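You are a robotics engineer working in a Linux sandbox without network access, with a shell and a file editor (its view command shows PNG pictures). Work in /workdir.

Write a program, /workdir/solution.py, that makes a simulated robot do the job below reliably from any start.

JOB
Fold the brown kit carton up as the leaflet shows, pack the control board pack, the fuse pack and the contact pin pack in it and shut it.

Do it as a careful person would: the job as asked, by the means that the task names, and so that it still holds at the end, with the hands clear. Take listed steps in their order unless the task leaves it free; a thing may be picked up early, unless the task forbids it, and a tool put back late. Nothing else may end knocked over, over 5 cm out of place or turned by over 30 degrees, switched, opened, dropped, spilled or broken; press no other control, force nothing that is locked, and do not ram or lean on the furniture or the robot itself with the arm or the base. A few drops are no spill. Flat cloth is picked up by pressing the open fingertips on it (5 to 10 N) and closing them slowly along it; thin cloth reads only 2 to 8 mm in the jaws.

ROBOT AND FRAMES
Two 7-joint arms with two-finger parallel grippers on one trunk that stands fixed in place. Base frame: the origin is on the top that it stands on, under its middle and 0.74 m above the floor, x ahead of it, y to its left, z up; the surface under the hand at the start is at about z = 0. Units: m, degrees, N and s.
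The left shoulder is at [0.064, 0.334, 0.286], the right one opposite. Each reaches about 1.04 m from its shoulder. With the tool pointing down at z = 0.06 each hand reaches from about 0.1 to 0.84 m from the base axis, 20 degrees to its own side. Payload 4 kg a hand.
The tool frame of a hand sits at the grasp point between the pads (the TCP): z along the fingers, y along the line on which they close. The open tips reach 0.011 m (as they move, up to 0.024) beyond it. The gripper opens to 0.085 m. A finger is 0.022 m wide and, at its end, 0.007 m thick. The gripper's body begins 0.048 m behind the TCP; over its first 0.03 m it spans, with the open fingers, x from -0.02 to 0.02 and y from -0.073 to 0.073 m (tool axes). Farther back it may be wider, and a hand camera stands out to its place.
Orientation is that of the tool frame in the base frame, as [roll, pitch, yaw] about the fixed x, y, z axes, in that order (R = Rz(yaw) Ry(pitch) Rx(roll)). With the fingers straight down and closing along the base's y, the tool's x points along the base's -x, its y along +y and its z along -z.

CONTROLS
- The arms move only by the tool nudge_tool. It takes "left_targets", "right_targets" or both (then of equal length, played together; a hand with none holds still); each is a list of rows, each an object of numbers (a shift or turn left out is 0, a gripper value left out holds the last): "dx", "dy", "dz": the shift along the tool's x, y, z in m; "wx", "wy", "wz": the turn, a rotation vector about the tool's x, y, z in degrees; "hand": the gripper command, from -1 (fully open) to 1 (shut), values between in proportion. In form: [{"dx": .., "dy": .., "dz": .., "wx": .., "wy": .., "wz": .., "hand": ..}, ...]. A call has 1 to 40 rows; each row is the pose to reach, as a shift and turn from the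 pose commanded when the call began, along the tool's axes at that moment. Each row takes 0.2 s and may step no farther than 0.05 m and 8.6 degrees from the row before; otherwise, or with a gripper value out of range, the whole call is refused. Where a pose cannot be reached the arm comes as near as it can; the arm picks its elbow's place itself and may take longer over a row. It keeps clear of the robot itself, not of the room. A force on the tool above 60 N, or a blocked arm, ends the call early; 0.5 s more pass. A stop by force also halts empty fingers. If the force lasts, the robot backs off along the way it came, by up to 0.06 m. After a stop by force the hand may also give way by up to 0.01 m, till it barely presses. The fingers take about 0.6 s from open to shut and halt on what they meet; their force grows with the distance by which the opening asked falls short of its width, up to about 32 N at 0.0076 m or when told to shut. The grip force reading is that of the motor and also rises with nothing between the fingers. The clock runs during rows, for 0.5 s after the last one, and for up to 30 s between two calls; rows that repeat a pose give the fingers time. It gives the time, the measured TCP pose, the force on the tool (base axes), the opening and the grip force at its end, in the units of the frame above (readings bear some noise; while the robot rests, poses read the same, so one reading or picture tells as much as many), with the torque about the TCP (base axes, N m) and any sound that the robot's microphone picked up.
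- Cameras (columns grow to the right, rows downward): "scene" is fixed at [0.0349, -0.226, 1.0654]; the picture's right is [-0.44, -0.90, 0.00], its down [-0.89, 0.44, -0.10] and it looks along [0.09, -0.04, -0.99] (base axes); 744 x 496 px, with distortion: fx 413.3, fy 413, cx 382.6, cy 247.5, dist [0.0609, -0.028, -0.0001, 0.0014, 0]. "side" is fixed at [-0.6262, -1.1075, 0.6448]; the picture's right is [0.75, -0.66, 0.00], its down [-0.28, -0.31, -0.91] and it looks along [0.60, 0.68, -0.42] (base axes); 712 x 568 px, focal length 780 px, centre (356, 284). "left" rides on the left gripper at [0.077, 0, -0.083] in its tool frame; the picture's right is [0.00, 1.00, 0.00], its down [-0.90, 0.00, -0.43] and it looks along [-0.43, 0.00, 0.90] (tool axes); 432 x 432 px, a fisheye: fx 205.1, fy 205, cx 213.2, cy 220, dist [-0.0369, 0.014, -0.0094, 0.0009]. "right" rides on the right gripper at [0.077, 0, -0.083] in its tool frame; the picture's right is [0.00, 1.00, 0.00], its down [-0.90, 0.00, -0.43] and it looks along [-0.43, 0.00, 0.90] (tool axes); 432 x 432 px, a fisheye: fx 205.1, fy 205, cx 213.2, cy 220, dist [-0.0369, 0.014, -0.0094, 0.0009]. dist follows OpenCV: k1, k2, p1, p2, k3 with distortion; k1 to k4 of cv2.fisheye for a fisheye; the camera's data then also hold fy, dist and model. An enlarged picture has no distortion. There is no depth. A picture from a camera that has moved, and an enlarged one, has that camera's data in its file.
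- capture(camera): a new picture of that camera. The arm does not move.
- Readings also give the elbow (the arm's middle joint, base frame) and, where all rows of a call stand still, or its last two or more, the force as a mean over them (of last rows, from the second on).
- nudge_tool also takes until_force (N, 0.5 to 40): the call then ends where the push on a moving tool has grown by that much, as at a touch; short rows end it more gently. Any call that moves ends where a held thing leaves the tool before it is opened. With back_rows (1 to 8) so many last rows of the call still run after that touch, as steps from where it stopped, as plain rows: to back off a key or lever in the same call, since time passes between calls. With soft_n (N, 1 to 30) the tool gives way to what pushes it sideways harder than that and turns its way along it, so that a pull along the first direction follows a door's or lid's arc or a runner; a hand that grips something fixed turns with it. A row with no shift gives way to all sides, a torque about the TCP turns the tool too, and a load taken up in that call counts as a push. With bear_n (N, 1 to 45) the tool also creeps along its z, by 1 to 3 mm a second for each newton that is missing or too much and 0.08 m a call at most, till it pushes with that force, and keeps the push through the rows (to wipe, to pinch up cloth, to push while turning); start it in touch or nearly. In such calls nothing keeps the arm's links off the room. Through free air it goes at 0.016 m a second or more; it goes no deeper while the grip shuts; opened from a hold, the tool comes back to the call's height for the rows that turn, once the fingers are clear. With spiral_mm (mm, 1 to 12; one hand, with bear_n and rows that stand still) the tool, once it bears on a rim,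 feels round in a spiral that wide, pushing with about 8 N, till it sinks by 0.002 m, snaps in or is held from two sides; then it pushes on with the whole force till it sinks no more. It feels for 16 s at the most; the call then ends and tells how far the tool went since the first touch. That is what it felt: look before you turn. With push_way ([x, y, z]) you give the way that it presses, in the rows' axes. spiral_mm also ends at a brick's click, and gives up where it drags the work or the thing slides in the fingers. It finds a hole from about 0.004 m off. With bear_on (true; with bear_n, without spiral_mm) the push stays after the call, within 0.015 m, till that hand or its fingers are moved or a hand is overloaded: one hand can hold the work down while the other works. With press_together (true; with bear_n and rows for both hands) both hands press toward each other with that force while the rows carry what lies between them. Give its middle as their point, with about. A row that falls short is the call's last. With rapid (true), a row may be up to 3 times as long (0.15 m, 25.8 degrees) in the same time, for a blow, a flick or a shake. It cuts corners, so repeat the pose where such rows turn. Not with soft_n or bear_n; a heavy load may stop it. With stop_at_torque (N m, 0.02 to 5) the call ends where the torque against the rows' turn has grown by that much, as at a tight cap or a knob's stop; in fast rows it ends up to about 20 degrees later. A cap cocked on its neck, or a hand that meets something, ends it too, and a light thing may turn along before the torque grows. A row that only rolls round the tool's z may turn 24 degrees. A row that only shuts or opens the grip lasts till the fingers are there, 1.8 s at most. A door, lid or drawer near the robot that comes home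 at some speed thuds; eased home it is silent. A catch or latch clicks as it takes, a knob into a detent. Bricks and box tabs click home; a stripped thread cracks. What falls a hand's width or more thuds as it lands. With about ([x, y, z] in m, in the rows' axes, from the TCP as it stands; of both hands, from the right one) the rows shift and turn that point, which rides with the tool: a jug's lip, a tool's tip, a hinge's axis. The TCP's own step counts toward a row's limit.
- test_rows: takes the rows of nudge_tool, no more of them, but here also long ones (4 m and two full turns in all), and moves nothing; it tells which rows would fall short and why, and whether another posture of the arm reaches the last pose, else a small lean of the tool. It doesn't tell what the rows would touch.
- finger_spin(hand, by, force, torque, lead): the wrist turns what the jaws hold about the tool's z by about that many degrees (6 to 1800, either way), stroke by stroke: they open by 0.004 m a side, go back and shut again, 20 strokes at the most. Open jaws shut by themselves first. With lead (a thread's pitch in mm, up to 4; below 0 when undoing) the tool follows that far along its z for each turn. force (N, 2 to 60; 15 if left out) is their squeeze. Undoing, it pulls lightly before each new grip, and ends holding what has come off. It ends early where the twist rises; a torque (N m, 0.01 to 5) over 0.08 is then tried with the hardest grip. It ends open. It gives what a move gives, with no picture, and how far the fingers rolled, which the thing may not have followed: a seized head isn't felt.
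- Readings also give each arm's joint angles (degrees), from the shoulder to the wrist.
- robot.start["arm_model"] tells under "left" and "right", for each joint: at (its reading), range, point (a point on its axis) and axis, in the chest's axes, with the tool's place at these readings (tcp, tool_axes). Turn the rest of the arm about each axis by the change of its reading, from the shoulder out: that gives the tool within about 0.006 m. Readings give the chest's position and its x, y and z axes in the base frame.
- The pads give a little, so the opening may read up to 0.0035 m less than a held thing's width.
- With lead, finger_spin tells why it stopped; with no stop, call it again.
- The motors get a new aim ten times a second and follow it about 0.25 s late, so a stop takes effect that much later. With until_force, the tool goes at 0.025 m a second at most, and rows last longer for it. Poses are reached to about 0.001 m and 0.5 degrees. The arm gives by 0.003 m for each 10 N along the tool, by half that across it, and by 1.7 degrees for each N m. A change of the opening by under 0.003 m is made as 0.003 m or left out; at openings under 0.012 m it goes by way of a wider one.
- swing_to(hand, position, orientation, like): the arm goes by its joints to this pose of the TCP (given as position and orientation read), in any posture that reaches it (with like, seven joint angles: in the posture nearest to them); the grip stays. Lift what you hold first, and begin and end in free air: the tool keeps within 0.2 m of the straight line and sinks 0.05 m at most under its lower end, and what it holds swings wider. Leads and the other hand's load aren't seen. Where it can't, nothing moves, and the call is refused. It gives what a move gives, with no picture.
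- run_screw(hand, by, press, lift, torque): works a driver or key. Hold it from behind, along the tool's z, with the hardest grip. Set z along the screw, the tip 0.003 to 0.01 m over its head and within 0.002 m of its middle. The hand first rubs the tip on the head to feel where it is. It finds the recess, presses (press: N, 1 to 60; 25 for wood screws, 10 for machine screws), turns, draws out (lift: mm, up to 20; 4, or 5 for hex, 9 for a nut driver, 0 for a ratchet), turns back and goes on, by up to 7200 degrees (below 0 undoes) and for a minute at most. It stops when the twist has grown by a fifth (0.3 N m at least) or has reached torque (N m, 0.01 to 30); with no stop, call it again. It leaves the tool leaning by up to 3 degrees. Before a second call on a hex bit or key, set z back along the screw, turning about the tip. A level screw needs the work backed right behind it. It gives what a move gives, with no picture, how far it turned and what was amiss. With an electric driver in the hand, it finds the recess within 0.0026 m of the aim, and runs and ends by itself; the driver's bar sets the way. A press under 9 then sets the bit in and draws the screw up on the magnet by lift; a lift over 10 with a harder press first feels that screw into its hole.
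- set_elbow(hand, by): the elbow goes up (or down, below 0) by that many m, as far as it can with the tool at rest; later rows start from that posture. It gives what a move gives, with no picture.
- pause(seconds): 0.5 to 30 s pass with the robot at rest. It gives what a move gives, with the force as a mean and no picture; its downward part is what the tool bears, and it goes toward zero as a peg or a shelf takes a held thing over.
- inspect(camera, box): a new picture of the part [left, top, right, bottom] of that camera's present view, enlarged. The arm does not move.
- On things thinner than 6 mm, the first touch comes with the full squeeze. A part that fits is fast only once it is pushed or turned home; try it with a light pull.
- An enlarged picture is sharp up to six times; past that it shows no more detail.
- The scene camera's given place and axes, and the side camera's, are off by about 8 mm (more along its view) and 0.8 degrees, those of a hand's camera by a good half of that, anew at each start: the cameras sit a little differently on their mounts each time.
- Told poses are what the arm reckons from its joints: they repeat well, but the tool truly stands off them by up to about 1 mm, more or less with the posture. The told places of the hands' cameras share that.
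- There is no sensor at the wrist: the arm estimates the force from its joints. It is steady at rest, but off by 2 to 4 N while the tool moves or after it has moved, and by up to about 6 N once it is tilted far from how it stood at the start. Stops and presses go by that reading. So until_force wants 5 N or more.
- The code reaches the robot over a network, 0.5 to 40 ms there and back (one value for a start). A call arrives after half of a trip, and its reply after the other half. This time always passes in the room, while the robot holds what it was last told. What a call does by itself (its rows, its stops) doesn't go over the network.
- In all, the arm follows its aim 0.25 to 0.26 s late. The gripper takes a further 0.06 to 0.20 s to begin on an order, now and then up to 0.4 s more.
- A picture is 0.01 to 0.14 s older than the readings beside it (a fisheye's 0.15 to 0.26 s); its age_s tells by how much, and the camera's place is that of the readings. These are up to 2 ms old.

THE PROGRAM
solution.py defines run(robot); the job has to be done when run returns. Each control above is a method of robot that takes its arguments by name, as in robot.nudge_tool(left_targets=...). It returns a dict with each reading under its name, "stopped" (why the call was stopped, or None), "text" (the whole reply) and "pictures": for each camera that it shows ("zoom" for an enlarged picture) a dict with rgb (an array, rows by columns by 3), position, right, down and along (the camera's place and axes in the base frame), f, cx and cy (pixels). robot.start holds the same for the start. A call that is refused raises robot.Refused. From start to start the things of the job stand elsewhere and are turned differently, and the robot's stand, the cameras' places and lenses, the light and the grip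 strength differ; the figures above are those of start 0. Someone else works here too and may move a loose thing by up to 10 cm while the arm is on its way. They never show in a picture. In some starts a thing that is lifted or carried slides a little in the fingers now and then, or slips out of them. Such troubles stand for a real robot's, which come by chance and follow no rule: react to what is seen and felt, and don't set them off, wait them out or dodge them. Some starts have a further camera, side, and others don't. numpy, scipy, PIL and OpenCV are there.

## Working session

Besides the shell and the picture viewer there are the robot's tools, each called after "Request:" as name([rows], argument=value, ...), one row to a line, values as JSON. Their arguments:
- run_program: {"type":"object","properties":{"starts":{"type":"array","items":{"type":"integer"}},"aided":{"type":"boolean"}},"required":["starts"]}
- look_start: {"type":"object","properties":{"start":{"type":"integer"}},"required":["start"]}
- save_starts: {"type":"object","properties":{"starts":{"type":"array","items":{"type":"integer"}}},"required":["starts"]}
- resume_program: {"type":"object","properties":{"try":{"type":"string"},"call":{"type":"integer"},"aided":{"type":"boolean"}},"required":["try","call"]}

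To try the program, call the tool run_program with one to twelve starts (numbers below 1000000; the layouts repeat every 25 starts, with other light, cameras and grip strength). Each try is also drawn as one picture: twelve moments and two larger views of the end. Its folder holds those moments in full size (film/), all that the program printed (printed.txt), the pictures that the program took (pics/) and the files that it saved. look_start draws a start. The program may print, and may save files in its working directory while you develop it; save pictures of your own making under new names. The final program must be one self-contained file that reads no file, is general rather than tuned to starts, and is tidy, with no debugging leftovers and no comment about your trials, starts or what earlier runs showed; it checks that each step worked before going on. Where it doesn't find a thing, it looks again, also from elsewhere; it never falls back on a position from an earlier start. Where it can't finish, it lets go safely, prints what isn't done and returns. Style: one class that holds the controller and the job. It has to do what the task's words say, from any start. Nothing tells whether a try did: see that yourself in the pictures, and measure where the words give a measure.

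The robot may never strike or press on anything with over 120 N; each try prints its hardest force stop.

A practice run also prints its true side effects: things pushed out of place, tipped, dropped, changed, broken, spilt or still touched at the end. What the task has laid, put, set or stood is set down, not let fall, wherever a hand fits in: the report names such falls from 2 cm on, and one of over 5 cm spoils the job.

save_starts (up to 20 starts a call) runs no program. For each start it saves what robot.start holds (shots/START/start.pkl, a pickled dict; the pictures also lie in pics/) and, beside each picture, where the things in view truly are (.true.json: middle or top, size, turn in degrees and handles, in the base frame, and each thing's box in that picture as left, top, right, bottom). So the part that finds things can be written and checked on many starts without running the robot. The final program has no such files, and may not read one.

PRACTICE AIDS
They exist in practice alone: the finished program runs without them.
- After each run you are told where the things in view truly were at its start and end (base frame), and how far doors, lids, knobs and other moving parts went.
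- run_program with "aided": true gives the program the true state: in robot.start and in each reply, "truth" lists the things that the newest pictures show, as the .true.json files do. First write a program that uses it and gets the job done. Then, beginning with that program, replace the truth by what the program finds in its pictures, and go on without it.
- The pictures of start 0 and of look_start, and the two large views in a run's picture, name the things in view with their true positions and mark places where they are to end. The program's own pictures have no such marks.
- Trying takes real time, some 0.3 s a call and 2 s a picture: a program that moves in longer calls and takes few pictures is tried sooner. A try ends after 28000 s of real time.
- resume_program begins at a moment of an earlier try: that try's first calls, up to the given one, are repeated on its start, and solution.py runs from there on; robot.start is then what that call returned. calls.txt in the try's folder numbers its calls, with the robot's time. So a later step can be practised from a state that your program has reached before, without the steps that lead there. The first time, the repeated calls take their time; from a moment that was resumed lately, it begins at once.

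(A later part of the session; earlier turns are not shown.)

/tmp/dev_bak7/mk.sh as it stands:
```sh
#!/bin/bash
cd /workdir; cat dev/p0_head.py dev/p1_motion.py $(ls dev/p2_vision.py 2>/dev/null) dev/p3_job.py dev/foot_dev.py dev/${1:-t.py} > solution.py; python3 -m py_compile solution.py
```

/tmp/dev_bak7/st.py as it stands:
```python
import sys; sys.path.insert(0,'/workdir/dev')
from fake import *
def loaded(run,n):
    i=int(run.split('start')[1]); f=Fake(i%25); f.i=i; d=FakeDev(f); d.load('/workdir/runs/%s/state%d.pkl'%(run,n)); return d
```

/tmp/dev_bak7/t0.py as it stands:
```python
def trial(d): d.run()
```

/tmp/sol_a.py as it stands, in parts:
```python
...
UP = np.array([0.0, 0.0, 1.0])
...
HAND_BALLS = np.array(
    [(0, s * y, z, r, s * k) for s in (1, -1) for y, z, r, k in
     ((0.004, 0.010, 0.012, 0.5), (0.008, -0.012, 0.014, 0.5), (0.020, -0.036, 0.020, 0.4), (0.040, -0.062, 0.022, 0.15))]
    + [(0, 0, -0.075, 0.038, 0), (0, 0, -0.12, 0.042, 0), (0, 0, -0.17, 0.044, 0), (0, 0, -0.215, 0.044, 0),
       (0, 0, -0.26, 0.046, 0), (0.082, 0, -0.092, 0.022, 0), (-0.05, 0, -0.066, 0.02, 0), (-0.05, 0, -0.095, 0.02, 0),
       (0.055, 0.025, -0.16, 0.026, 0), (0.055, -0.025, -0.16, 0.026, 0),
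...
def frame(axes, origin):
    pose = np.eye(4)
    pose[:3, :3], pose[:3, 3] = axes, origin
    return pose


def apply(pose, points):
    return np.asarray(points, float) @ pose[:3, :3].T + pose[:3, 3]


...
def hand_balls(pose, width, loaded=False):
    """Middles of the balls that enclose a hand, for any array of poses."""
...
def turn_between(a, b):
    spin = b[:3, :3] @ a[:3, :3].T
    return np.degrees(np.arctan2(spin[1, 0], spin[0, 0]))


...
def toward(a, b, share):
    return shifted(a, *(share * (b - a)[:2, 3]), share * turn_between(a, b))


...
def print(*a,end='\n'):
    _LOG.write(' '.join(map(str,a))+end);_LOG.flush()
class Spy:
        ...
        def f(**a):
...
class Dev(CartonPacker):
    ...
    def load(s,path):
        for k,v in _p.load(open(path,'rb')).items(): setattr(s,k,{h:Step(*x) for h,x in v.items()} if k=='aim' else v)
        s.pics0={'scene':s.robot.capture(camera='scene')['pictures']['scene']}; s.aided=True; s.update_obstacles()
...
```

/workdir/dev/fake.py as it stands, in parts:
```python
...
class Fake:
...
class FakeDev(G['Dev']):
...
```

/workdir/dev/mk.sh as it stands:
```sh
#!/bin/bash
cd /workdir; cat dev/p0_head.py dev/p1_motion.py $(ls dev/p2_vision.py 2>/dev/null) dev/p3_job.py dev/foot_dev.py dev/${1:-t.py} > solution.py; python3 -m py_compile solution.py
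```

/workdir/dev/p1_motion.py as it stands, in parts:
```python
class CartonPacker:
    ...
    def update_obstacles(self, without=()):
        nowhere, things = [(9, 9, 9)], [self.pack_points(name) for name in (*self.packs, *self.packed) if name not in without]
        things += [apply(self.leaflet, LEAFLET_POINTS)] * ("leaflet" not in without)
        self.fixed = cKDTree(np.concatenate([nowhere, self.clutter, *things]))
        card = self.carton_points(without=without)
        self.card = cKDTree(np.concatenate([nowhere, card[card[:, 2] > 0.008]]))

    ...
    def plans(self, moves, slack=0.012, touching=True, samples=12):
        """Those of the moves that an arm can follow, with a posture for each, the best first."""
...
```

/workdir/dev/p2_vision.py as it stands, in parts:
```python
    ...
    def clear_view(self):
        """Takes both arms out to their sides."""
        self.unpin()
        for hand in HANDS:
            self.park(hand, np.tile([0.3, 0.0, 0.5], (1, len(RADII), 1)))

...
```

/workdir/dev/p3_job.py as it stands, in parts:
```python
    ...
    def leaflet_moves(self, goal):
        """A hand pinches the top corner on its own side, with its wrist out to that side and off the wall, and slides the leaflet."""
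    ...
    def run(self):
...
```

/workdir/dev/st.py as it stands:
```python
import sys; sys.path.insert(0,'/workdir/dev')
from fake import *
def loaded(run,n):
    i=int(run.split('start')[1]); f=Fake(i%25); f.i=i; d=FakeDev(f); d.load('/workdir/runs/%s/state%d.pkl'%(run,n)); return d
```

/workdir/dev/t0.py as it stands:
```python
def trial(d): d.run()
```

Request:
run_program(starts=[33,36,45,47,25,44], aided=true)

```text
start 33: the program ran to its end; ended at 182 s after 102 calls; force stops 0; side effects: none; picture: runs/076_start33/film.png
truly, at the start (base frame, m): brown kit carton middle [0.102, -0.155, 0.002], turned -174.0 degrees; control board pack middle [0.27, -0.575, 0.01], turned 112.0 degrees; brown kit carton inside top [0.102, -0.157, 0.003], turned -174.0 degrees; fuse pack middle [0.045, -0.641, 0.009], turned -130.0 degrees; contact pin pack middle [0.229, 0.116, 0.009], turned 93.0 degrees; leaflet middle [0.386, -0.165, 0.133], turned -77.0 degrees; tape dispenser middle [0.53, -0.73, 0.036], turned -80.0 degrees; brown kit carton left front ear middle [0.206, -0.041, 0.002], turned to -0.0 degrees (shut 90.0, open 0.0); brown kit carton left side middle [0.217, -0.143, 0.002], turned to 0.0 degrees (shut 90.0, open 0.0); brown kit carton left back ear middle [0.227, -0.243, 0.002], turned to 0.0 degrees (shut 90.0, open 0.0); brown kit carton front wall middle [0.091, -0.055, 0.002], turned to -0.0 degrees (shut 90.0, open 0.0); brown kit carton wall top middle [0.089, -0.028, 0.002], turned to -0.0 degrees (shut 90.0, open 0.0); brown kit carton inner wall middle [0.086, -0.001, 0.002], turned to 0.0 degrees (shut 90.0, open 0.0); clipboard middle [0.46, 0.23, 0.009], turned -87.0 degrees; brown kit carton left lid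 wing middle [0.228, -0.343, 0.002], turned to 0.0 degrees (shut 90.0, open 0.0); brown kit carton back wall middle [0.113, -0.256, 0.002], turned to -0.0 degrees (shut 90.0, open 0.0)
truly, at the end (base frame, m): brown kit carton middle [0.102, -0.155, 0.002], turned -174.0 degrees; control board pack middle [0.27, -0.575, 0.01], turned 112.0 degrees; brown kit carton inside top [0.102, -0.157, 0.003], turned -174.0 degrees; fuse pack middle [0.045, -0.641, 0.009], turned -130.0 degrees; contact pin pack middle [0.229, 0.116, 0.009], turned 93.0 degrees; leaflet middle [0.399, -0.161, 0.133], turned -78.0 degrees; clipboard middle [0.46, 0.23, 0.009], turned -87.0 degrees; brown kit carton left back ear middle [0.227, -0.243, 0.002], turned to 0.0 degrees (shut 90.0, open 0.0); brown kit carton left side middle [0.217, -0.143, 0.002], turned to 0.0 degrees (shut 90.0, open 0.0); brown kit carton left front ear middle [0.206, -0.041, 0.002], turned to -0.0 degrees (shut 90.0, open 0.0); brown kit carton back wall middle [0.113, -0.256, 0.002], turned to -0.0 degrees (shut 90.0, open 0.0); brown kit carton left lid wing middle [0.228, -0.343, 0.002], turned to 0.0 degrees (shut 90.0, open 0.0); brown kit carton lid middle [0.123, -0.351, 0.002], turned to 0.0 degrees (shut 90.0, open 0.0); brown kit carton front wall middle [0.091, -0.055, 0.002], turned to -0.0 degrees (shut 90.0, open 0.0); brown kit carton wall top middle [0.089, -0.028, 0.002], turned to -0.0 degrees (shut 90.0, open 0.0); brown kit carton inner wall middle [0.086, -0.001, 0.002], turned to 0.0 degrees (shut 90.0, open 0.0)
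truly, parts that move: brown kit carton left front ear turns from 90 (shut) to 0 (open) degrees: -0 at the start, -0 to -0 on the way, -0 at the end; brown kit carton left side turns from 90 (shut) to 0 (open) degrees: 0 at the start, 0 to 0 on the way, 0 at the end; brown kit carton left back ear turns from 90 (shut) to 0 (open) degrees: 0 at the start, 0 to 0 on the way, 0 at the end; brown kit carton front wall turns from 90 (shut) to 0 (open) degrees: -0 at the start, -0 to -0 on the way, -0 at the end; brown kit carton wall top turns from 90 (shut) to 0 (open) degrees: -0 at the start, -0 to -0 on the way, -0 at the end; brown kit carton inner wall turns from 90 (shut) to 0 (open) degrees: 0 at the start, 0 to 0 on the way, 0 at the end; brown kit carton left lid wing turns from 90 (shut) to 0 (open) degrees: 0 at the start, 0 to 0 on the way, 0 at the end; brown kit carton back wall turns from 90 (shut) to 0 (open) degrees: -0 at the start, -0 to -0 on the way, -0 at the end

start 36: the program ran to its end; ended at 99 s after 46 calls; force stops 0; side effects: none; picture: runs/076_start36/film.png
truly, at the start (base frame, m): brown kit carton middle [0.151, -0.158, 0.002], turned 177.0 degrees; control board pack middle [0.262, -0.596, 0.01], turned 170.0 degrees; brown kit carton inside top [0.151, -0.159, 0.003], turned 177.0 degrees; fuse pack middle [0.098, -0.561, 0.009], turned -22.0 degrees; contact pin pack middle [0.071, 0.087, 0.009], turned -2.0 degrees; leaflet middle [0.382, -0.256, 0.133], turned -92.0 degrees; brown kit carton left front ear middle [0.273, -0.062, 0.002], turned to -0.0 degrees (shut 90.0, open 0.0); brown kit carton left lid wing middle [0.245, -0.363, 0.002], turned to 0.0 degrees (shut 90.0, open 0.0); brown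 kit carton left side middle [0.267, -0.164, 0.002], turned to 0.0 degrees (shut 90.0, open 0.0); brown kit carton wall top middle [0.159, -0.03, 0.002], turned to -0.0 degrees (shut 90.0, open 0.0); brown kit carton inner wall middle [0.16, -0.003, 0.002], turned to 0.0 degrees (shut 90.0, open 0.0); brown kit carton front wall middle [0.157, -0.057, 0.002], turned to -0.0 degrees (shut 90.0, open 0.0); brown kit carton left back ear middle [0.261, -0.264, 0.002], turned to 0.0 degrees (shut 90.0, open 0.0); brown kit carton lid flap middle [0.135, -0.445, 0.002], turned to 0.0 degrees (shut 90.0, open 0.0); brown kit carton lid middle [0.14, -0.354, 0.002], turned to 0.0 degrees (shut 90.0, open 0.0); clipboard middle [0.46, 0.23, 0.009], turned -87.0 degrees
truly, at the end (base frame, m): brown kit carton middle [0.151, -0.158, 0.002], turned 177.0 degrees; control board pack middle [0.262, -0.596, 0.01], turned 170.0 degrees; brown kit carton inside top [0.151, -0.159, 0.003], turned 177.0 degrees; fuse pack middle [0.098, -0.561, 0.009], turned -22.0 degrees; contact pin pack middle [0.071, 0.087, 0.009], turned -2.0 degrees; leaflet middle [0.382, -0.256, 0.133], turned -92.0 degrees; brown kit carton left back ear middle [0.261, -0.264, 0.002], turned to 0.0 degrees (shut 90.0, open 0.0); brown kit carton left side middle [0.267, -0.164, 0.002], turned to 0.0 degrees (shut 90.0, open 0.0); brown kit carton left lid wing middle [0.245, -0.363, 0.002], turned to 0.0 degrees (shut 90.0, open 0.0); brown kit carton left front ear middle [0.273, -0.062, 0.002], turned to -0.0 degrees (shut 90.0, open 0.0)
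truly, parts that move: brown kit carton left front ear turns from 90 (shut) to 0 (open) degrees: -0 at the start, -0 to -0 on the way, -0 at the end; brown kit carton left lid wing turns from 90 (shut) to 0 (open) degrees: 0 at the start, 0 to 0 on the way, 0 at the end; brown kit carton left side turns from 90 (shut) to 0 (open) degrees: 0 at the start, 0 to 0 on the way, 0 at the end; brown kit carton wall top turns from 90 (shut) to 0 (open) degrees: -0 at the start, -0 to -0 on the way, -0 at the end; brown kit carton inner wall turns from 90 (shut) to 0 (open) degrees: 0 at the start, 0 to 0 on the way, 0 at the end; brown kit carton front wall turns from 90 (shut) to 0 (open) degrees: -0 at the start, -0 to -0 on the way, -0 at the end; brown kit carton left back ear turns from 90 (shut) to 0 (open) degrees: 0 at the start, 0 to 0 on the way, 0 at the end; brown kit carton lid flap turns from 90 (shut) to 0 (open) degrees: 0 at the start, 0 to 0 on the way, 0 at the end

start 45: the program ran to its end; ended at 108 s after 52 calls; force stops 0; side effects: none; picture: runs/076_start45/film.png
truly, at the start (base frame, m): brown kit carton middle [0.087, -0.152, 0.002], turned 176.0 degrees; control board pack middle [0.275, -0.539, 0.01], turned -115.0 degrees; brown kit carton inside top [0.087, -0.154, 0.003], turned 176.0 degrees; fuse pack middle [0.118, -0.592, 0.009], turned -72.0 degrees; contact pin pack middle [0.071, 0.189, 0.009], turned -36.0 degrees; leaflet middle [0.349, -0.143, 0.133], turned -83.0 degrees; brown kit carton left front ear middle [0.209, -0.057, 0.002], turned to -0.0 degrees (shut 90.0, open 0.0); tape dispenser middle [0.48, -0.68, 0.036], turned -80.0 degrees; clipboard middle [0.41, 0.28, 0.009], turned -87.0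 degrees; brown kit carton left side middle [0.203, -0.159, 0.002], turned to 0.0 degrees (shut 90.0, open 0.0); brown kit carton left lid wing middle [0.18, -0.357, 0.002], turned to 0.0 degrees (shut 90.0, open 0.0); brown kit carton left back ear middle [0.196, -0.259, 0.002], turned to 0.0 degrees (shut 90.0, open 0.0); brown kit carton inner wall middle [0.097, 0.003, 0.002], turned to 0.0 degrees (shut 90.0, open 0.0); brown kit carton wall top middle [0.095, -0.024, 0.002], turned to -0.0 degrees (shut 90.0, open 0.0); brown kit carton front wall middle [0.093, -0.051, 0.002], turned to -0.0 degrees (shut 90.0, open 0.0)
truly, at the end (base frame, m): brown kit carton middle [0.087, -0.152, 0.002], turned 176.0 degrees; control board pack middle [0.275, -0.539, 0.01], turned -115.0 degrees; brown kit carton inside top [0.087, -0.154, 0.003], turned 176.0 degrees; fuse pack middle [0.118, -0.592, 0.009], turned -72.0 degrees; contact pin pack middle [0.071, 0.189, 0.009], turned -36.0 degrees; leaflet middle [0.349, -0.143, 0.133], turned -83.0 degrees
truly, parts that move: brown kit carton left front ear turns from 90 (shut) to 0 (open) degrees: -0 at the start, -0 to -0 on the way, -0 at the end; brown kit carton left side turns from 90 (shut) to 0 (open) degrees: 0 at the start, 0 to 0 on the way, 0 at the end; brown kit carton left lid wing turns from 90 (shut) to 0 (open) degrees: 0 at the start, 0 to 0 on the way, 0 at the end; brown kit carton left back ear turns from 90 (shut) to 0 (open) degrees: 0 at the start, 0 to 0 on the way, 0 at the end; brown kit carton inner wall turns from 90 (shut) to 0 (open) degrees: 0 at the start, 0 to 0 on the way, 0 at the end; brown kit carton wall top turns from 90 (shut) to 0 (open) degrees: -0 at the start, -0 to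 -0 on the way, -0 at the end; brown kit carton front wall turns from 90 (shut) to 0 (open) degrees: -0 at the start, -0 to -0 on the way, -0 at the end; brown kit carton back wall turns from 90 (shut) to 0 (open) degrees: -0 at the start, -0 to -0 on the way, -0 at the end

start 47: the program ran to its end; ended at 158 s after 87 calls; force stops 0; side effects: none; picture: runs/076_start47/film.png
truly, at the start (base frame, m): brown kit carton middle [0.07, -0.162, 0.002], turned -162.0 degrees; control board pack middle [0.161, -0.562, 0.01], turned -57.0 degrees; brown kit carton inside top [0.071, -0.163, 0.003], turned -162.0 degrees; fuse pack middle [0.059, -0.558, 0.009], turned -135.0 degrees; contact pin pack middle [0.023, 0.196, 0.009], turned -175.0 degrees; leaflet middle [0.396, -0.15, 0.133], turned -75.0 degrees; clipboard middle [0.46, 0.23, 0.009], turned -87.0 degrees
truly, at the end (base frame, m): brown kit carton middle [0.07, -0.162, 0.002], turned -162.0 degrees; control board pack middle [0.161, -0.562, 0.01], turned -57.0 degrees; brown kit carton inside top [0.071, -0.163, 0.003], turned -162.0 degrees; fuse pack middle [0.059, -0.558, 0.009], turned -135.0 degrees; contact pin pack middle [0.023, 0.196, 0.009], turned -175.0 degrees; clipboard middle [0.46, 0.23, 0.009], turned -87.0 degrees; leaflet middle [0.406, -0.148, 0.133], turned -77.0 degrees; brown kit carton left back ear middle [0.211, -0.221, 0.002], turned to 0.0 degrees (shut 90.0, open 0.0); brown kit carton left side middle [0.18, -0.125, 0.002], turned to 0.0 degrees (shut 90.0, open 0.0); brown kit carton left lid wing middle [0.233, -0.318, 0.002], turned to 0.0 degrees (shut 90.0, open 0.0); brown kit carton back wall middle [0.102, -0.257, 0.002],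 turned to -0.0 degrees (shut 90.0, open 0.0); brown kit carton left front ear middle [0.148, -0.028, 0.002], turned to -0.0 degrees (shut 90.0, open 0.0); brown kit carton lid middle [0.132, -0.348, 0.002], turned to 0.0 degrees (shut 90.0, open 0.0); brown kit carton front wall middle [0.039, -0.066, 0.002], turned to -0.0 degrees (shut 90.0, open 0.0); brown kit carton lid flap middle [0.16, -0.434, 0.002], turned to 0.0 degrees (shut 90.0, open 0.0); brown kit carton wall top middle [0.03, -0.04, 0.002], turned to -0.0 degrees (shut 90.0, open 0.0)
truly, parts that move: brown kit carton back wall turns from 90 (shut) to 0 (open) degrees: -0 at the start, -0 to -0 on the way, -0 at the end; brown kit carton left back ear turns from 90 (shut) to 0 (open) degrees: 0 at the start, 0 to 0 on the way, 0 at the end; brown kit carton left side turns from 90 (shut) to 0 (open) degrees: 0 at the start, 0 to 0 on the way, 0 at the end; brown kit carton lid turns from 90 (shut) to 0 (open) degrees: 0 at the start, 0 to 0 on the way, 0 at the end; brown kit carton left lid wing turns from 90 (shut) to 0 (open) degrees: 0 at the start, 0 to 0 on the way, 0 at the end; brown kit carton front wall turns from 90 (shut) to 0 (open) degrees: -0 at the start, -0 to -0 on the way, -0 at the end; brown kit carton left front ear turns from 90 (shut) to 0 (open) degrees: -0 at the start, -0 to -0 on the way, -0 at the end; brown kit carton right back ear turns from 90 (shut) to 0 (open) degrees: 0 at the start, 0 to 0 on the way, 0 at the end

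start 25: the program ran to its end; ended at 129 s after 60 calls; force stops 0; side effects: none; picture: runs/076_start25/film.png
truly, at the start (base frame, m): brown kit carton middle [0.041, -0.162, 0.002], turned 162.0 degrees; control board pack middle [0.078, -0.583, 0.01], turned 160.0 degrees; brown kit carton inside top [0.041, -0.163, 0.003], turned 162.0 degrees; fuse pack middle [0.21, -0.623, 0.009], turned -76.0 degrees; contact pin pack middle [0.181, 0.045, 0.009], turned -155.0 degrees; brown kit carton left front ear middle [0.183, -0.099, 0.002], turned to -0.0 degrees (shut 90.0, open 0.0); leaflet middle [0.388, -0.327, 0.133], turned -109.0 degrees; clipboard middle [0.46, 0.23, 0.009], turned -87.0 degrees; brown kit carton left side middle [0.152, -0.197, 0.002], turned to 0.0 degrees (shut 90.0, open 0.0); brown kit carton inner wall middle [0.088, -0.014, 0.002], turned to -0.0 degrees (shut 90.0, open 0.0); brown kit carton wall top middle [0.08, -0.04, 0.002], turned to -0.0 degrees (shut 90.0, open 0.0); brown kit carton front wall middle [0.072, -0.066, 0.002], turned to -0.0 degrees (shut 90.0, open 0.0); tape dispenser middle [0.53, -0.73, 0.036], turned -80.0 degrees; brown kit carton left back ear middle [0.121, -0.292, 0.002], turned to 0.0 degrees (shut 90.0, open 0.0)
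truly, at the end (base frame, m): brown kit carton middle [0.041, -0.162, 0.002], turned 162.0 degrees; control board pack middle [0.078, -0.583, 0.01], turned 160.0 degrees; brown kit carton inside top [0.041, -0.163, 0.003], turned 162.0 degrees; fuse pack middle [0.21, -0.623, 0.009], turned -76.0 degrees; contact pin pack middle [0.181, 0.045, 0.009], turned -155.0 degrees; leaflet middle [0.388, -0.327, 0.133], turned -109.0 degrees
truly, parts that move: brown kit carton left front ear turns from 90 (shut) to 0 (open) degrees: -0 at the start, -0 to -0 on the way, -0 at the end; brown kit carton left side turns from 90 (shut) to 0 (open) degrees: 0 at the start, 0 to 0 on the way, 0 at the end; brown kit carton inner wall turns from 90 (shut) to 0 (open) degrees: -0 at the start, -0 to -0 on the way, -0 at the end; brown kit carton wall top turns from 90 (shut) to 0 (open) degrees: -0 at the start, -0 to -0 on the way, -0 at the end; brown kit carton front wall turns from 90 (shut) to 0 (open) degrees: -0 at the start, -0 to -0 on the way, -0 at the end; brown kit carton left back ear turns from 90 (shut) to 0 (open) degrees: 0 at the start, 0 to 0 on the way, 0 at the end; brown kit carton right front ear turns from 90 (shut) to 0 (open) degrees: -0 at the start, -0 to -0 on the way, -0 at the end; brown kit carton right side turns from 90 (shut) to 0 (open) degrees: 0 at the start, 0 to 0 on the way, 0 at the end

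start 44: the program ran to its end; ended at 181 s after 109 calls; force stops 0; side effects: none; picture: runs/076_start44/film.png
truly, at the start (base frame, m): brown kit carton middle [0.051, -0.16, 0.002], turned -163.0 degrees; control board pack middle [-0.002, -0.598, 0.01], turned -15.0 degrees; brown kit carton inside top [0.051, -0.162, 0.003], turned -163.0 degrees; fuse pack middle [0.235, -0.619, 0.009], turned 3.0 degrees; contact pin pack middle [0.083, 0.113, 0.009], turned -160.0 degrees; leaflet middle [0.395, -0.201, 0.133], turned -102.0 degrees; tape dispenser middle [0.53, -0.73, 0.036], turned -80.0 degrees; clipboard middle [0.46, 0.23, 0.009], turned -87.0 degrees
truly, at the end (base frame, m): brown kit carton middle [0.051, -0.16, 0.002], turned -163.0 degrees; control board pack middle [-0.002, -0.598, 0.01], turned -15.0 degrees; brown kit carton inside top [0.051, -0.162, 0.003], turned -163.0 degrees; fuse pack middle [0.235, -0.619, 0.009], turned 3.0 degrees; contact pin pack middle [0.083, 0.113, 0.009], turned -160.0 degrees; leaflet middle [0.393, -0.197, 0.133], turned -100.0 degrees; clipboard middle [0.46, 0.23, 0.009], turned -87.0 degrees; brown kit carton left back ear middle [0.19, -0.223, 0.002], turned to 0.0 degrees (shut 90.0, open 0.0); brown kit carton left side middle [0.162, -0.127, 0.002], turned to 0.0 degrees (shut 90.0, open 0.0); brown kit carton left lid wing middle [0.209, -0.321, 0.002], turned to 0.0 degrees (shut 90.0, open 0.0); brown kit carton left front ear middle [0.132, -0.029, 0.002], turned to -0.0 degrees (shut 90.0, open 0.0); brown kit carton back wall middle [0.08, -0.257, 0.002], turned to -0.0 degrees (shut 90.0, open 0.0); brown kit carton lid middle [0.107, -0.348, 0.002], turned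 to 0.0 degrees (shut 90.0, open 0.0); brown kit carton front wall middle [0.022, -0.064, 0.002], turned to -0.0 degrees (shut 90.0, open 0.0); brown kit carton wall top middle [0.014, -0.037, 0.002], turned to -0.0 degrees (shut 90.0, open 0.0); brown kit carton lid flap middle [0.133, -0.435, 0.002], turned to 0.0 degrees (shut 90.0, open 0.0)
truly, parts that move: brown kit carton left lid wing turns from 90 (shut) to 0 (open) degrees: 0 at the start, 0 to 0 on the way, 0 at the end; brown kit carton left front ear turns from 90 (shut) to 0 (open) degrees: -0 at the start, -0 to -0 on the way, -0 at the end; brown kit carton left side turns from 90 (shut) to 0 (open) degrees: 0 at the start, 0 to 0 on the way, 0 at the end; brown kit carton left back ear turns from 90 (shut) to 0 (open) degrees: 0 at the start, 0 to 0 on the way, 0 at the end; brown kit carton back wall turns from 90 (shut) to 0 (open) degrees: -0 at the start, -0 to -0 on the way, -0 at the end; brown kit carton lid turns from 90 (shut) to 0 (open) degrees: 0 at the start, 0 to 0 on the way, 0 at the end; brown kit carton front wall turns from 90 (shut) to 0 (open) degrees: -0 at the start, -0 to -0 on the way, -0 at the end; brown kit carton right back ear turns from 90 (shut) to 0 (open) degrees: 0 at the start, 0 to 0 on the way, 0 at the end
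```

```bash
cd /workdir; for s in 33 36 45 47 25 44; do echo == $s; grep -v " tip " runs/076_start$s/log.txt | cut -c1-170; done; grep " tip " runs/076_start33/log.txt | head -6 | cut -c1-140; cat /tmp/o1 /tmp/o2 | grep -v "packed\|aside\|station\|start" | cut -c1-170
```

```text
== 33
#42 t81 c20  survey [ 0.102 -0.155] 6 err [-0.6 -0.3] 0.1  shots11
#55 t119 c21 leaflet from [ 0.293 -0.188] 13.5 aim [ 0.41  -0.165] 0.0 seen [ 0.371 -0.172] 2.9 true [ 0.372 -0.169] 3.0 tilt 0
#66 t135 c21 leaflet from [ 0.371 -0.172] 2.9 aim [ 0.41  -0.165] 0.0 seen [ 0.394 -0.162] -0.1 true [ 0.394 -0.16 ] 0.0 tilt 0
#77 t148 c22 leaflet from [ 0.394 -0.162] -0.1 aim [ 0.41  -0.165] 0.0 seen [ 0.394 -0.163] 0.0 true [ 0.393 -0.16 ] 0.0 tilt 0
#88 t161 c22 leaflet from [ 0.394 -0.163] 0.0 aim [ 0.41  -0.165] 0.0 seen [ 0.394 -0.163] -0.1 true [ 0.394 -0.16 ] 0.0 tilt 0
#101 t181 c23 leaflet from [ 0.394 -0.163] -0.1 aim [ 0.293 -0.188] 13.5 seen [ 0.305 -0.183] 12.3 true [ 0.305 -0.181] 12.0 tilt 0
True
#102 t182 c23 END
== 36
#44 t84 c20  survey [ 0.151 -0.158] -3 err [-1.1  0. ] 0.0  shots11
True
#46 t99 c20 END
== 45
#50 t92 c22  survey [ 0.087 -0.152] -4 err [ 0.3 -0.1] 0.3  shots11
True
#52 t108 c22 END
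== 47
#48 t85 c19  survey [ 0.07  -0.162] 18 err [ 0.1 -0. ] 0.2  shots11
#61 t121 c20 leaflet from [ 0.303 -0.175] 15.4 aim [ 0.409 -0.149] 0.4 seen [ 0.373 -0.155] 3.8 true [ 0.374 -0.155] 4.0 tilt 0
#73 t138 c20 leaflet from [ 0.373 -0.155] 3.8 aim [ 0.409 -0.149] 0.4 seen [ 0.395 -0.146] 0.6 true [ 0.396 -0.148] 1.0 tilt 0
#86 t157 c21 leaflet from [ 0.395 -0.146] 0.6 aim [ 0.303 -0.175] 15.4 seen [ 0.312 -0.169] 13.4 true [ 0.312 -0.17 ] 13.0 tilt 0
True
#87 t158 c21 END
== 25
#58 t118 c19  survey [ 0.041 -0.162] -18 err [1.  0.6] 0.2  shots11
True
#60 t129 c19 END
== 44
#46 t89 c18  survey [ 0.051 -0.16 ] 16 err [-0.7 -0.3] -0.1  shots11
#59 t121 c19 leaflet from [ 0.301 -0.183] -11.6 aim [ 0.41  -0.202] 0.4 seen [ 0.394 -0.196] 0.1 true [ 0.394 -0.197] 0.0 tilt 0
#71 t135 c20 leaflet from [ 0.394 -0.196] 0.1 aim [ 0.41  -0.202] 0.4 seen [ 0.392 -0.201] 0.2 true [ 0.392 -0.199] 0.0 tilt 0
#83 t149 c20 leaflet from [ 0.392 -0.201] 0.2 aim [ 0.41  -0.202] 0.4 seen [ 0.395 -0.199] 0.7 true [ 0.396 -0.199] 1.0 tilt 0
#95 t162 c21 leaflet from [ 0.395 -0.199] 0.7 aim [ 0.41  -0.202] 0.4 seen [ 0.398 -0.201] 1.1 true [ 0.399 -0.201] 1.0 tilt 0
#108 t180 c21 leaflet from [ 0.398 -0.201] 1.1 aim [ 0.301 -0.183] -11.6 seen [ 0.297 -0.182] -9.4 true [ 0.298 -0.18 ] -10.0 tilt 0
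True
#109 t181 c21 END
  #46 t104 c20 l tip [ 288.8 -145.7  246.4] lag [ 0.1 -0.  -0.8] F [-2. -3. -1.] w 0.0403 
  #47 t105 c20 l tip [ 288.5 -144.   245.8] lag [-0.  -0.1 -0.7] F [-3. -1. -1.] w 0.004 
  #48 t111 c20 l tip [ 417.5 -129.5  245.8] lag [-0.6  0.1 -0.7] F [-3. -1. -2.] w 0.0036 
  #49 t112 c20 l tip [ 418.5 -130.5  247. ] lag [ 0.  -0.3  0.3] F [-3. -2. -2.] w 0.03 
  #50 t114 c20 l tip [ 439.3 -207.6  279. ] lag [-0.2 -0.5 -0. ] F [-1. -1. -3.] w 0.03 
  #58 t124 c21 l tip [ 404.  -129.6  251.4] lag [-0.4 -0.1 -0. ] F [-2. -3. -4.] w 0.0399 
----- 4
 fs:3.1 ns:3.1 ffe:2.6 fbe:2.3 nfe:1.9 nbe:2.4 i:2.1 i:4.8 f:1.0 r:0.7 f:2.7 nw:0.9 fw:2.7 b:2.8 l:3.5
#397 t585 c63 END
----- 1
 fs:1.4 ns:2.9 ffe:1.0 fbe:1.0 nfe:2.7 nbe:1.6 i:2.8 i:0.6 f:0.5 r:3.5 f:1.4 nw:1.0 fw:2.5 b:2.8 l:3.6
#358 t534 c51 END
----- 3
 fs:1.4 ns:2.9 ffe:1.0 fbe:1.0 nfe:2.7 nbe:1.6 i:2.8 i:0.6 f:0.5 r:3.5 f:1.4 nw:0.9 fw:2.5 b:3.2 l:3.4
#348 t527 c49 END
----- 5
 fs:1.4 ns:2.9 ffe:1.1 fbe:1.0 nfe:2.7 nbe:1.6 i:2.8 i:0.6 f:0.5 r:3.5 f:1.4 nw:0.9 fw:2.5 b:3.2 l:3.4
#351 t523 c47 END
----- 7
 fs:1.2 ns:3.0 ffe:1.1 fbe:1.1 nfe:2.7 nbe:1.6 i:2.5 i:0.6 f:0.5 r:3.5 f:1.5 nw:0.9 fw:2.5 b:3.2 l:3.4
#376 t568 c41 END
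----- 9
 fs:1.5 ns:2.6 ffe:1.7 fbe:1.3 nfe:2.5 nbe:1.6 i:2.9 i:0.6 f:0.5 r:3.6 f:1.5 nw:0.9 fw:2.5 b:3.2 l:3.4
#365 t535 c42 END
----- 12
 fs:1.4 ns:2.9 ffe:1.0 fbe:1.0 nfe:2.7 nbe:1.6 i:2.8 i:0.6 f:0.5 r:3.5 f:1.4 nw:0.9 fw:2.5 b:3.2 l:3.4
#367 t549 c50 END
----- 16
 fs:1.3 ns:2.9 ffe:1.0 fbe:1.0 nfe:2.6 nbe:1.6 i:2.8 i:0.6 f:0.5 r:3.5 f:1.5 nw:0.9 fw:2.5 b:3.2 l:3.4
#352 t531 c43 END
----- 17
 fs:1.4 ns:2.9 ffe:1.0 fbe:1.0 nfe:2.7 nbe:1.6 i:2.8 i:0.6 f:0.5 r:3.5 f:1.4 nw:1.0 fw:2.5 b:2.8 l:3.5
#382 t564 c46 END
----- 18
 fs:1.4 ns:2.9 ffe:1.5 fbe:1.5 nfe:4.2 nbe:3.3 i:2.6 i:4.7 f:1.1 r:0.7 f:2.7 nw:1.0 fw:2.7 b:2.8 l:3.7
#405 t599 c54 END
----- 21
 fs:1.3 ns:2.9 ffe:1.0 fbe:1.0 nfe:2.7 nbe:1.6 i:2.8 i:0.6 f:0.5 r:3.5 f:1.4 nw:0.9 fw:2.5 b:3.2 l:3.4
#357 t531 c46 END
----- 23
 fs:1.4 ns:2.9 ffe:1.0 fbe:1.0 nfe:2.6 nbe:1.6 i:2.8 i:0.6 f:0.5 r:3.5 f:1.5 nw:1.0 fw:2.5 b:2.8 l:3.6
#358 t535 c51 END
----- 24
 fs:1.3 ns:2.9 ffe:1.0 fbe:1.0 nfe:2.7 nbe:1.6 i:2.8 i:0.6 f:0.5 r:3.5 f:1.4 nw:0.9 fw:2.5 b:3.2 l:3.4
#355 t532 c41 END
```

```bash
cd /workdir/dev; export OMP_NUM_THREADS=1 OPENBLAS_NUM_THREADS=1; ./mk.sh t0.py; cat >> st.py <<'E'

def mapped(run):
    i=int(run.split('start')[1]); f=Fake(i%25); f.i=i; d=FakeDev(f)
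    for k,v in pickle.load(open('/workdir/runs/%s/map.pkl'%run,'rb')).items(): setattr(d,k,v)
    d.leaflet_home=d.leaflet; d.update_obstacles(); d.clear_view(); return d
E
cat > /tmp/a.py <<'E'
import sys; sys.path.insert(0,'/workdir/dev')
from st import *
for r in (36,45,25,33,44):
    d=mapped('076_start%d'%r); back,offset=d.wall; print(r,d.wall,d.leaflet[:2,3].round(3),round(turn_between(np.eye(4),d.leaflet)))
    middle = apply(d.leaflet, (0.193 / 2, 0, 0)); goal = frame(np.column_stack([back, np.cross(UP, back), UP]), middle + (offset - 0.022 - 0.193 - middle @ back) * back)
    d.update_obstacles(without=('leaflet',))
    for share in (1,.8,.6,.1):
        M=d.leaflet_moves(toward(d.leaflet,goal,share)); P=d.plans(M)
        print('  ',share,sorted({([id(m) for m in M].index(id(p.move))) for p in P}),[round(float(d.wall[1]-(hand_balls(m.steps[-1].pose,.03)@back+HAND_BALLS[:,3]).max()),3) for m in M])
E
python3 /tmp/a.py
```

```text
36 (array([-1.,  0.,  0.]), np.float64(0.2882674959878209)) [-0.094 -0.209] 180
   1 [] [-0.073, -0.033, 0.003, -0.073, -0.028, 0.019, -0.073, -0.033, 0.003, -0.073, -0.028, 0.019]
   0.8 [] [-0.078, -0.038, -0.001, -0.078, -0.032, 0.014, -0.077, -0.037, -0.001, -0.077, -0.031, 0.015]
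   0.6 [] [-0.083, -0.042, -0.006, -0.083, -0.037, 0.009, -0.081, -0.041, -0.004, -0.081, -0.035, 0.011]
   0.1 [] [-0.094, -0.054, -0.018, -0.094, -0.049, -0.002, -0.09, -0.05, -0.013, -0.09, -0.044, 0.001]
45 (array([1., 0., 0.]), np.float64(0.505)) [ 0.254 -0.155] 7
   1 [2, 5] [-0.073, -0.033, 0.003, -0.073, -0.028, 0.019, -0.073, -0.033, 0.003, -0.073, -0.028, 0.019]
   0.8 [2, 5] [-0.054, -0.016, 0.022, -0.054, -0.007, 0.035, -0.078, -0.036, -0.001, -0.078, -0.034, 0.017]
   0.6 [2, 5] [-0.035, 0.002, 0.041, -0.035, 0.014, 0.051, -0.082, -0.04, -0.005, -0.082, -0.04, 0.012]
   0.1 [1, 2, 4, 5] [0.012, 0.047, 0.088, 0.013, 0.066, 0.093, -0.091, -0.054, -0.015, -0.091, -0.054, -0.005]
25 (array([1., 0., 0.]), np.float64(0.6249999999999999)) [ 0.298 -0.296] -19
   1 [] [-0.073, -0.033, 0.003, -0.073, -0.028, 0.019, -0.073, -0.033, 0.003, -0.073, -0.028, 0.019]
   0.8 [] [-0.08, -0.039, -0.004, -0.08, -0.039, 0.012, -0.02, 0.017, 0.056, -0.02, 0.03, 0.065]
   0.6 [] [-0.086, -0.05, -0.01, -0.086, -0.05, -0.001, 0.031, 0.068, 0.109, 0.034, 0.087, 0.112]
   0.1 [8, 11] [-0.095, -0.072, -0.03, -0.095, -0.072, -0.03, 0.152, 0.198, 0.232, 0.172, 0.205, 0.232]
33 (array([1., 0., 0.]), np.float64(0.6249999999999999)) [ 0.293 -0.188] 14
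   1 [] [-0.073, -0.033, 0.003, -0.073, -0.028, 0.019, -0.073, -0.033, 0.003, -0.073, -0.028, 0.019]
   0.8 [1, 4] [-0.029, 0.009, 0.048, -0.029, 0.02, 0.059, -0.071, -0.029, 0.006, -0.071, -0.028, 0.024]
   0.6 [1, 4] [0.017, 0.052, 0.092, 0.017, 0.069, 0.099, -0.067, -0.029, 0.009, -0.067, -0.029, 0.022]
   0.1 [0, 1, 3, 4] [0.12, 0.162, 0.201, 0.131, 0.175, 0.201, -0.057, -0.027, 0.019, -0.057, -0.027, 0.019]
44 (array([1.   , 0.007, 0.   ]), np.float64(0.6236817180622484)) [ 0.301 -0.183] -12
   1 [2, 5] [-0.073, -0.033, 0.003, -0.073, -0.028, 0.019, -0.073, -0.033, 0.003, -0.073, -0.028, 0.019]
   0.8 [2, 5, 8, 11] [-0.07, -0.028, 0.007, -0.07, -0.027, 0.025, -0.033, 0.006, 0.044, -0.033, 0.016, 0.055]
   0.6 [2, 5, 7, 8, 10, 11] [-0.066, -0.026, 0.01, -0.066, -0.026, 0.025, 0.008, 0.045, 0.084, 0.008, 0.06, 0.092]
   0.1 [2, 5, 6, 7, 8, 9, 10, 11] [-0.054, -0.023, 0.021, -0.054, -0.023, 0.024, 0.104, 0.144, 0.185, 0.112, 0.159, 0.185]
```

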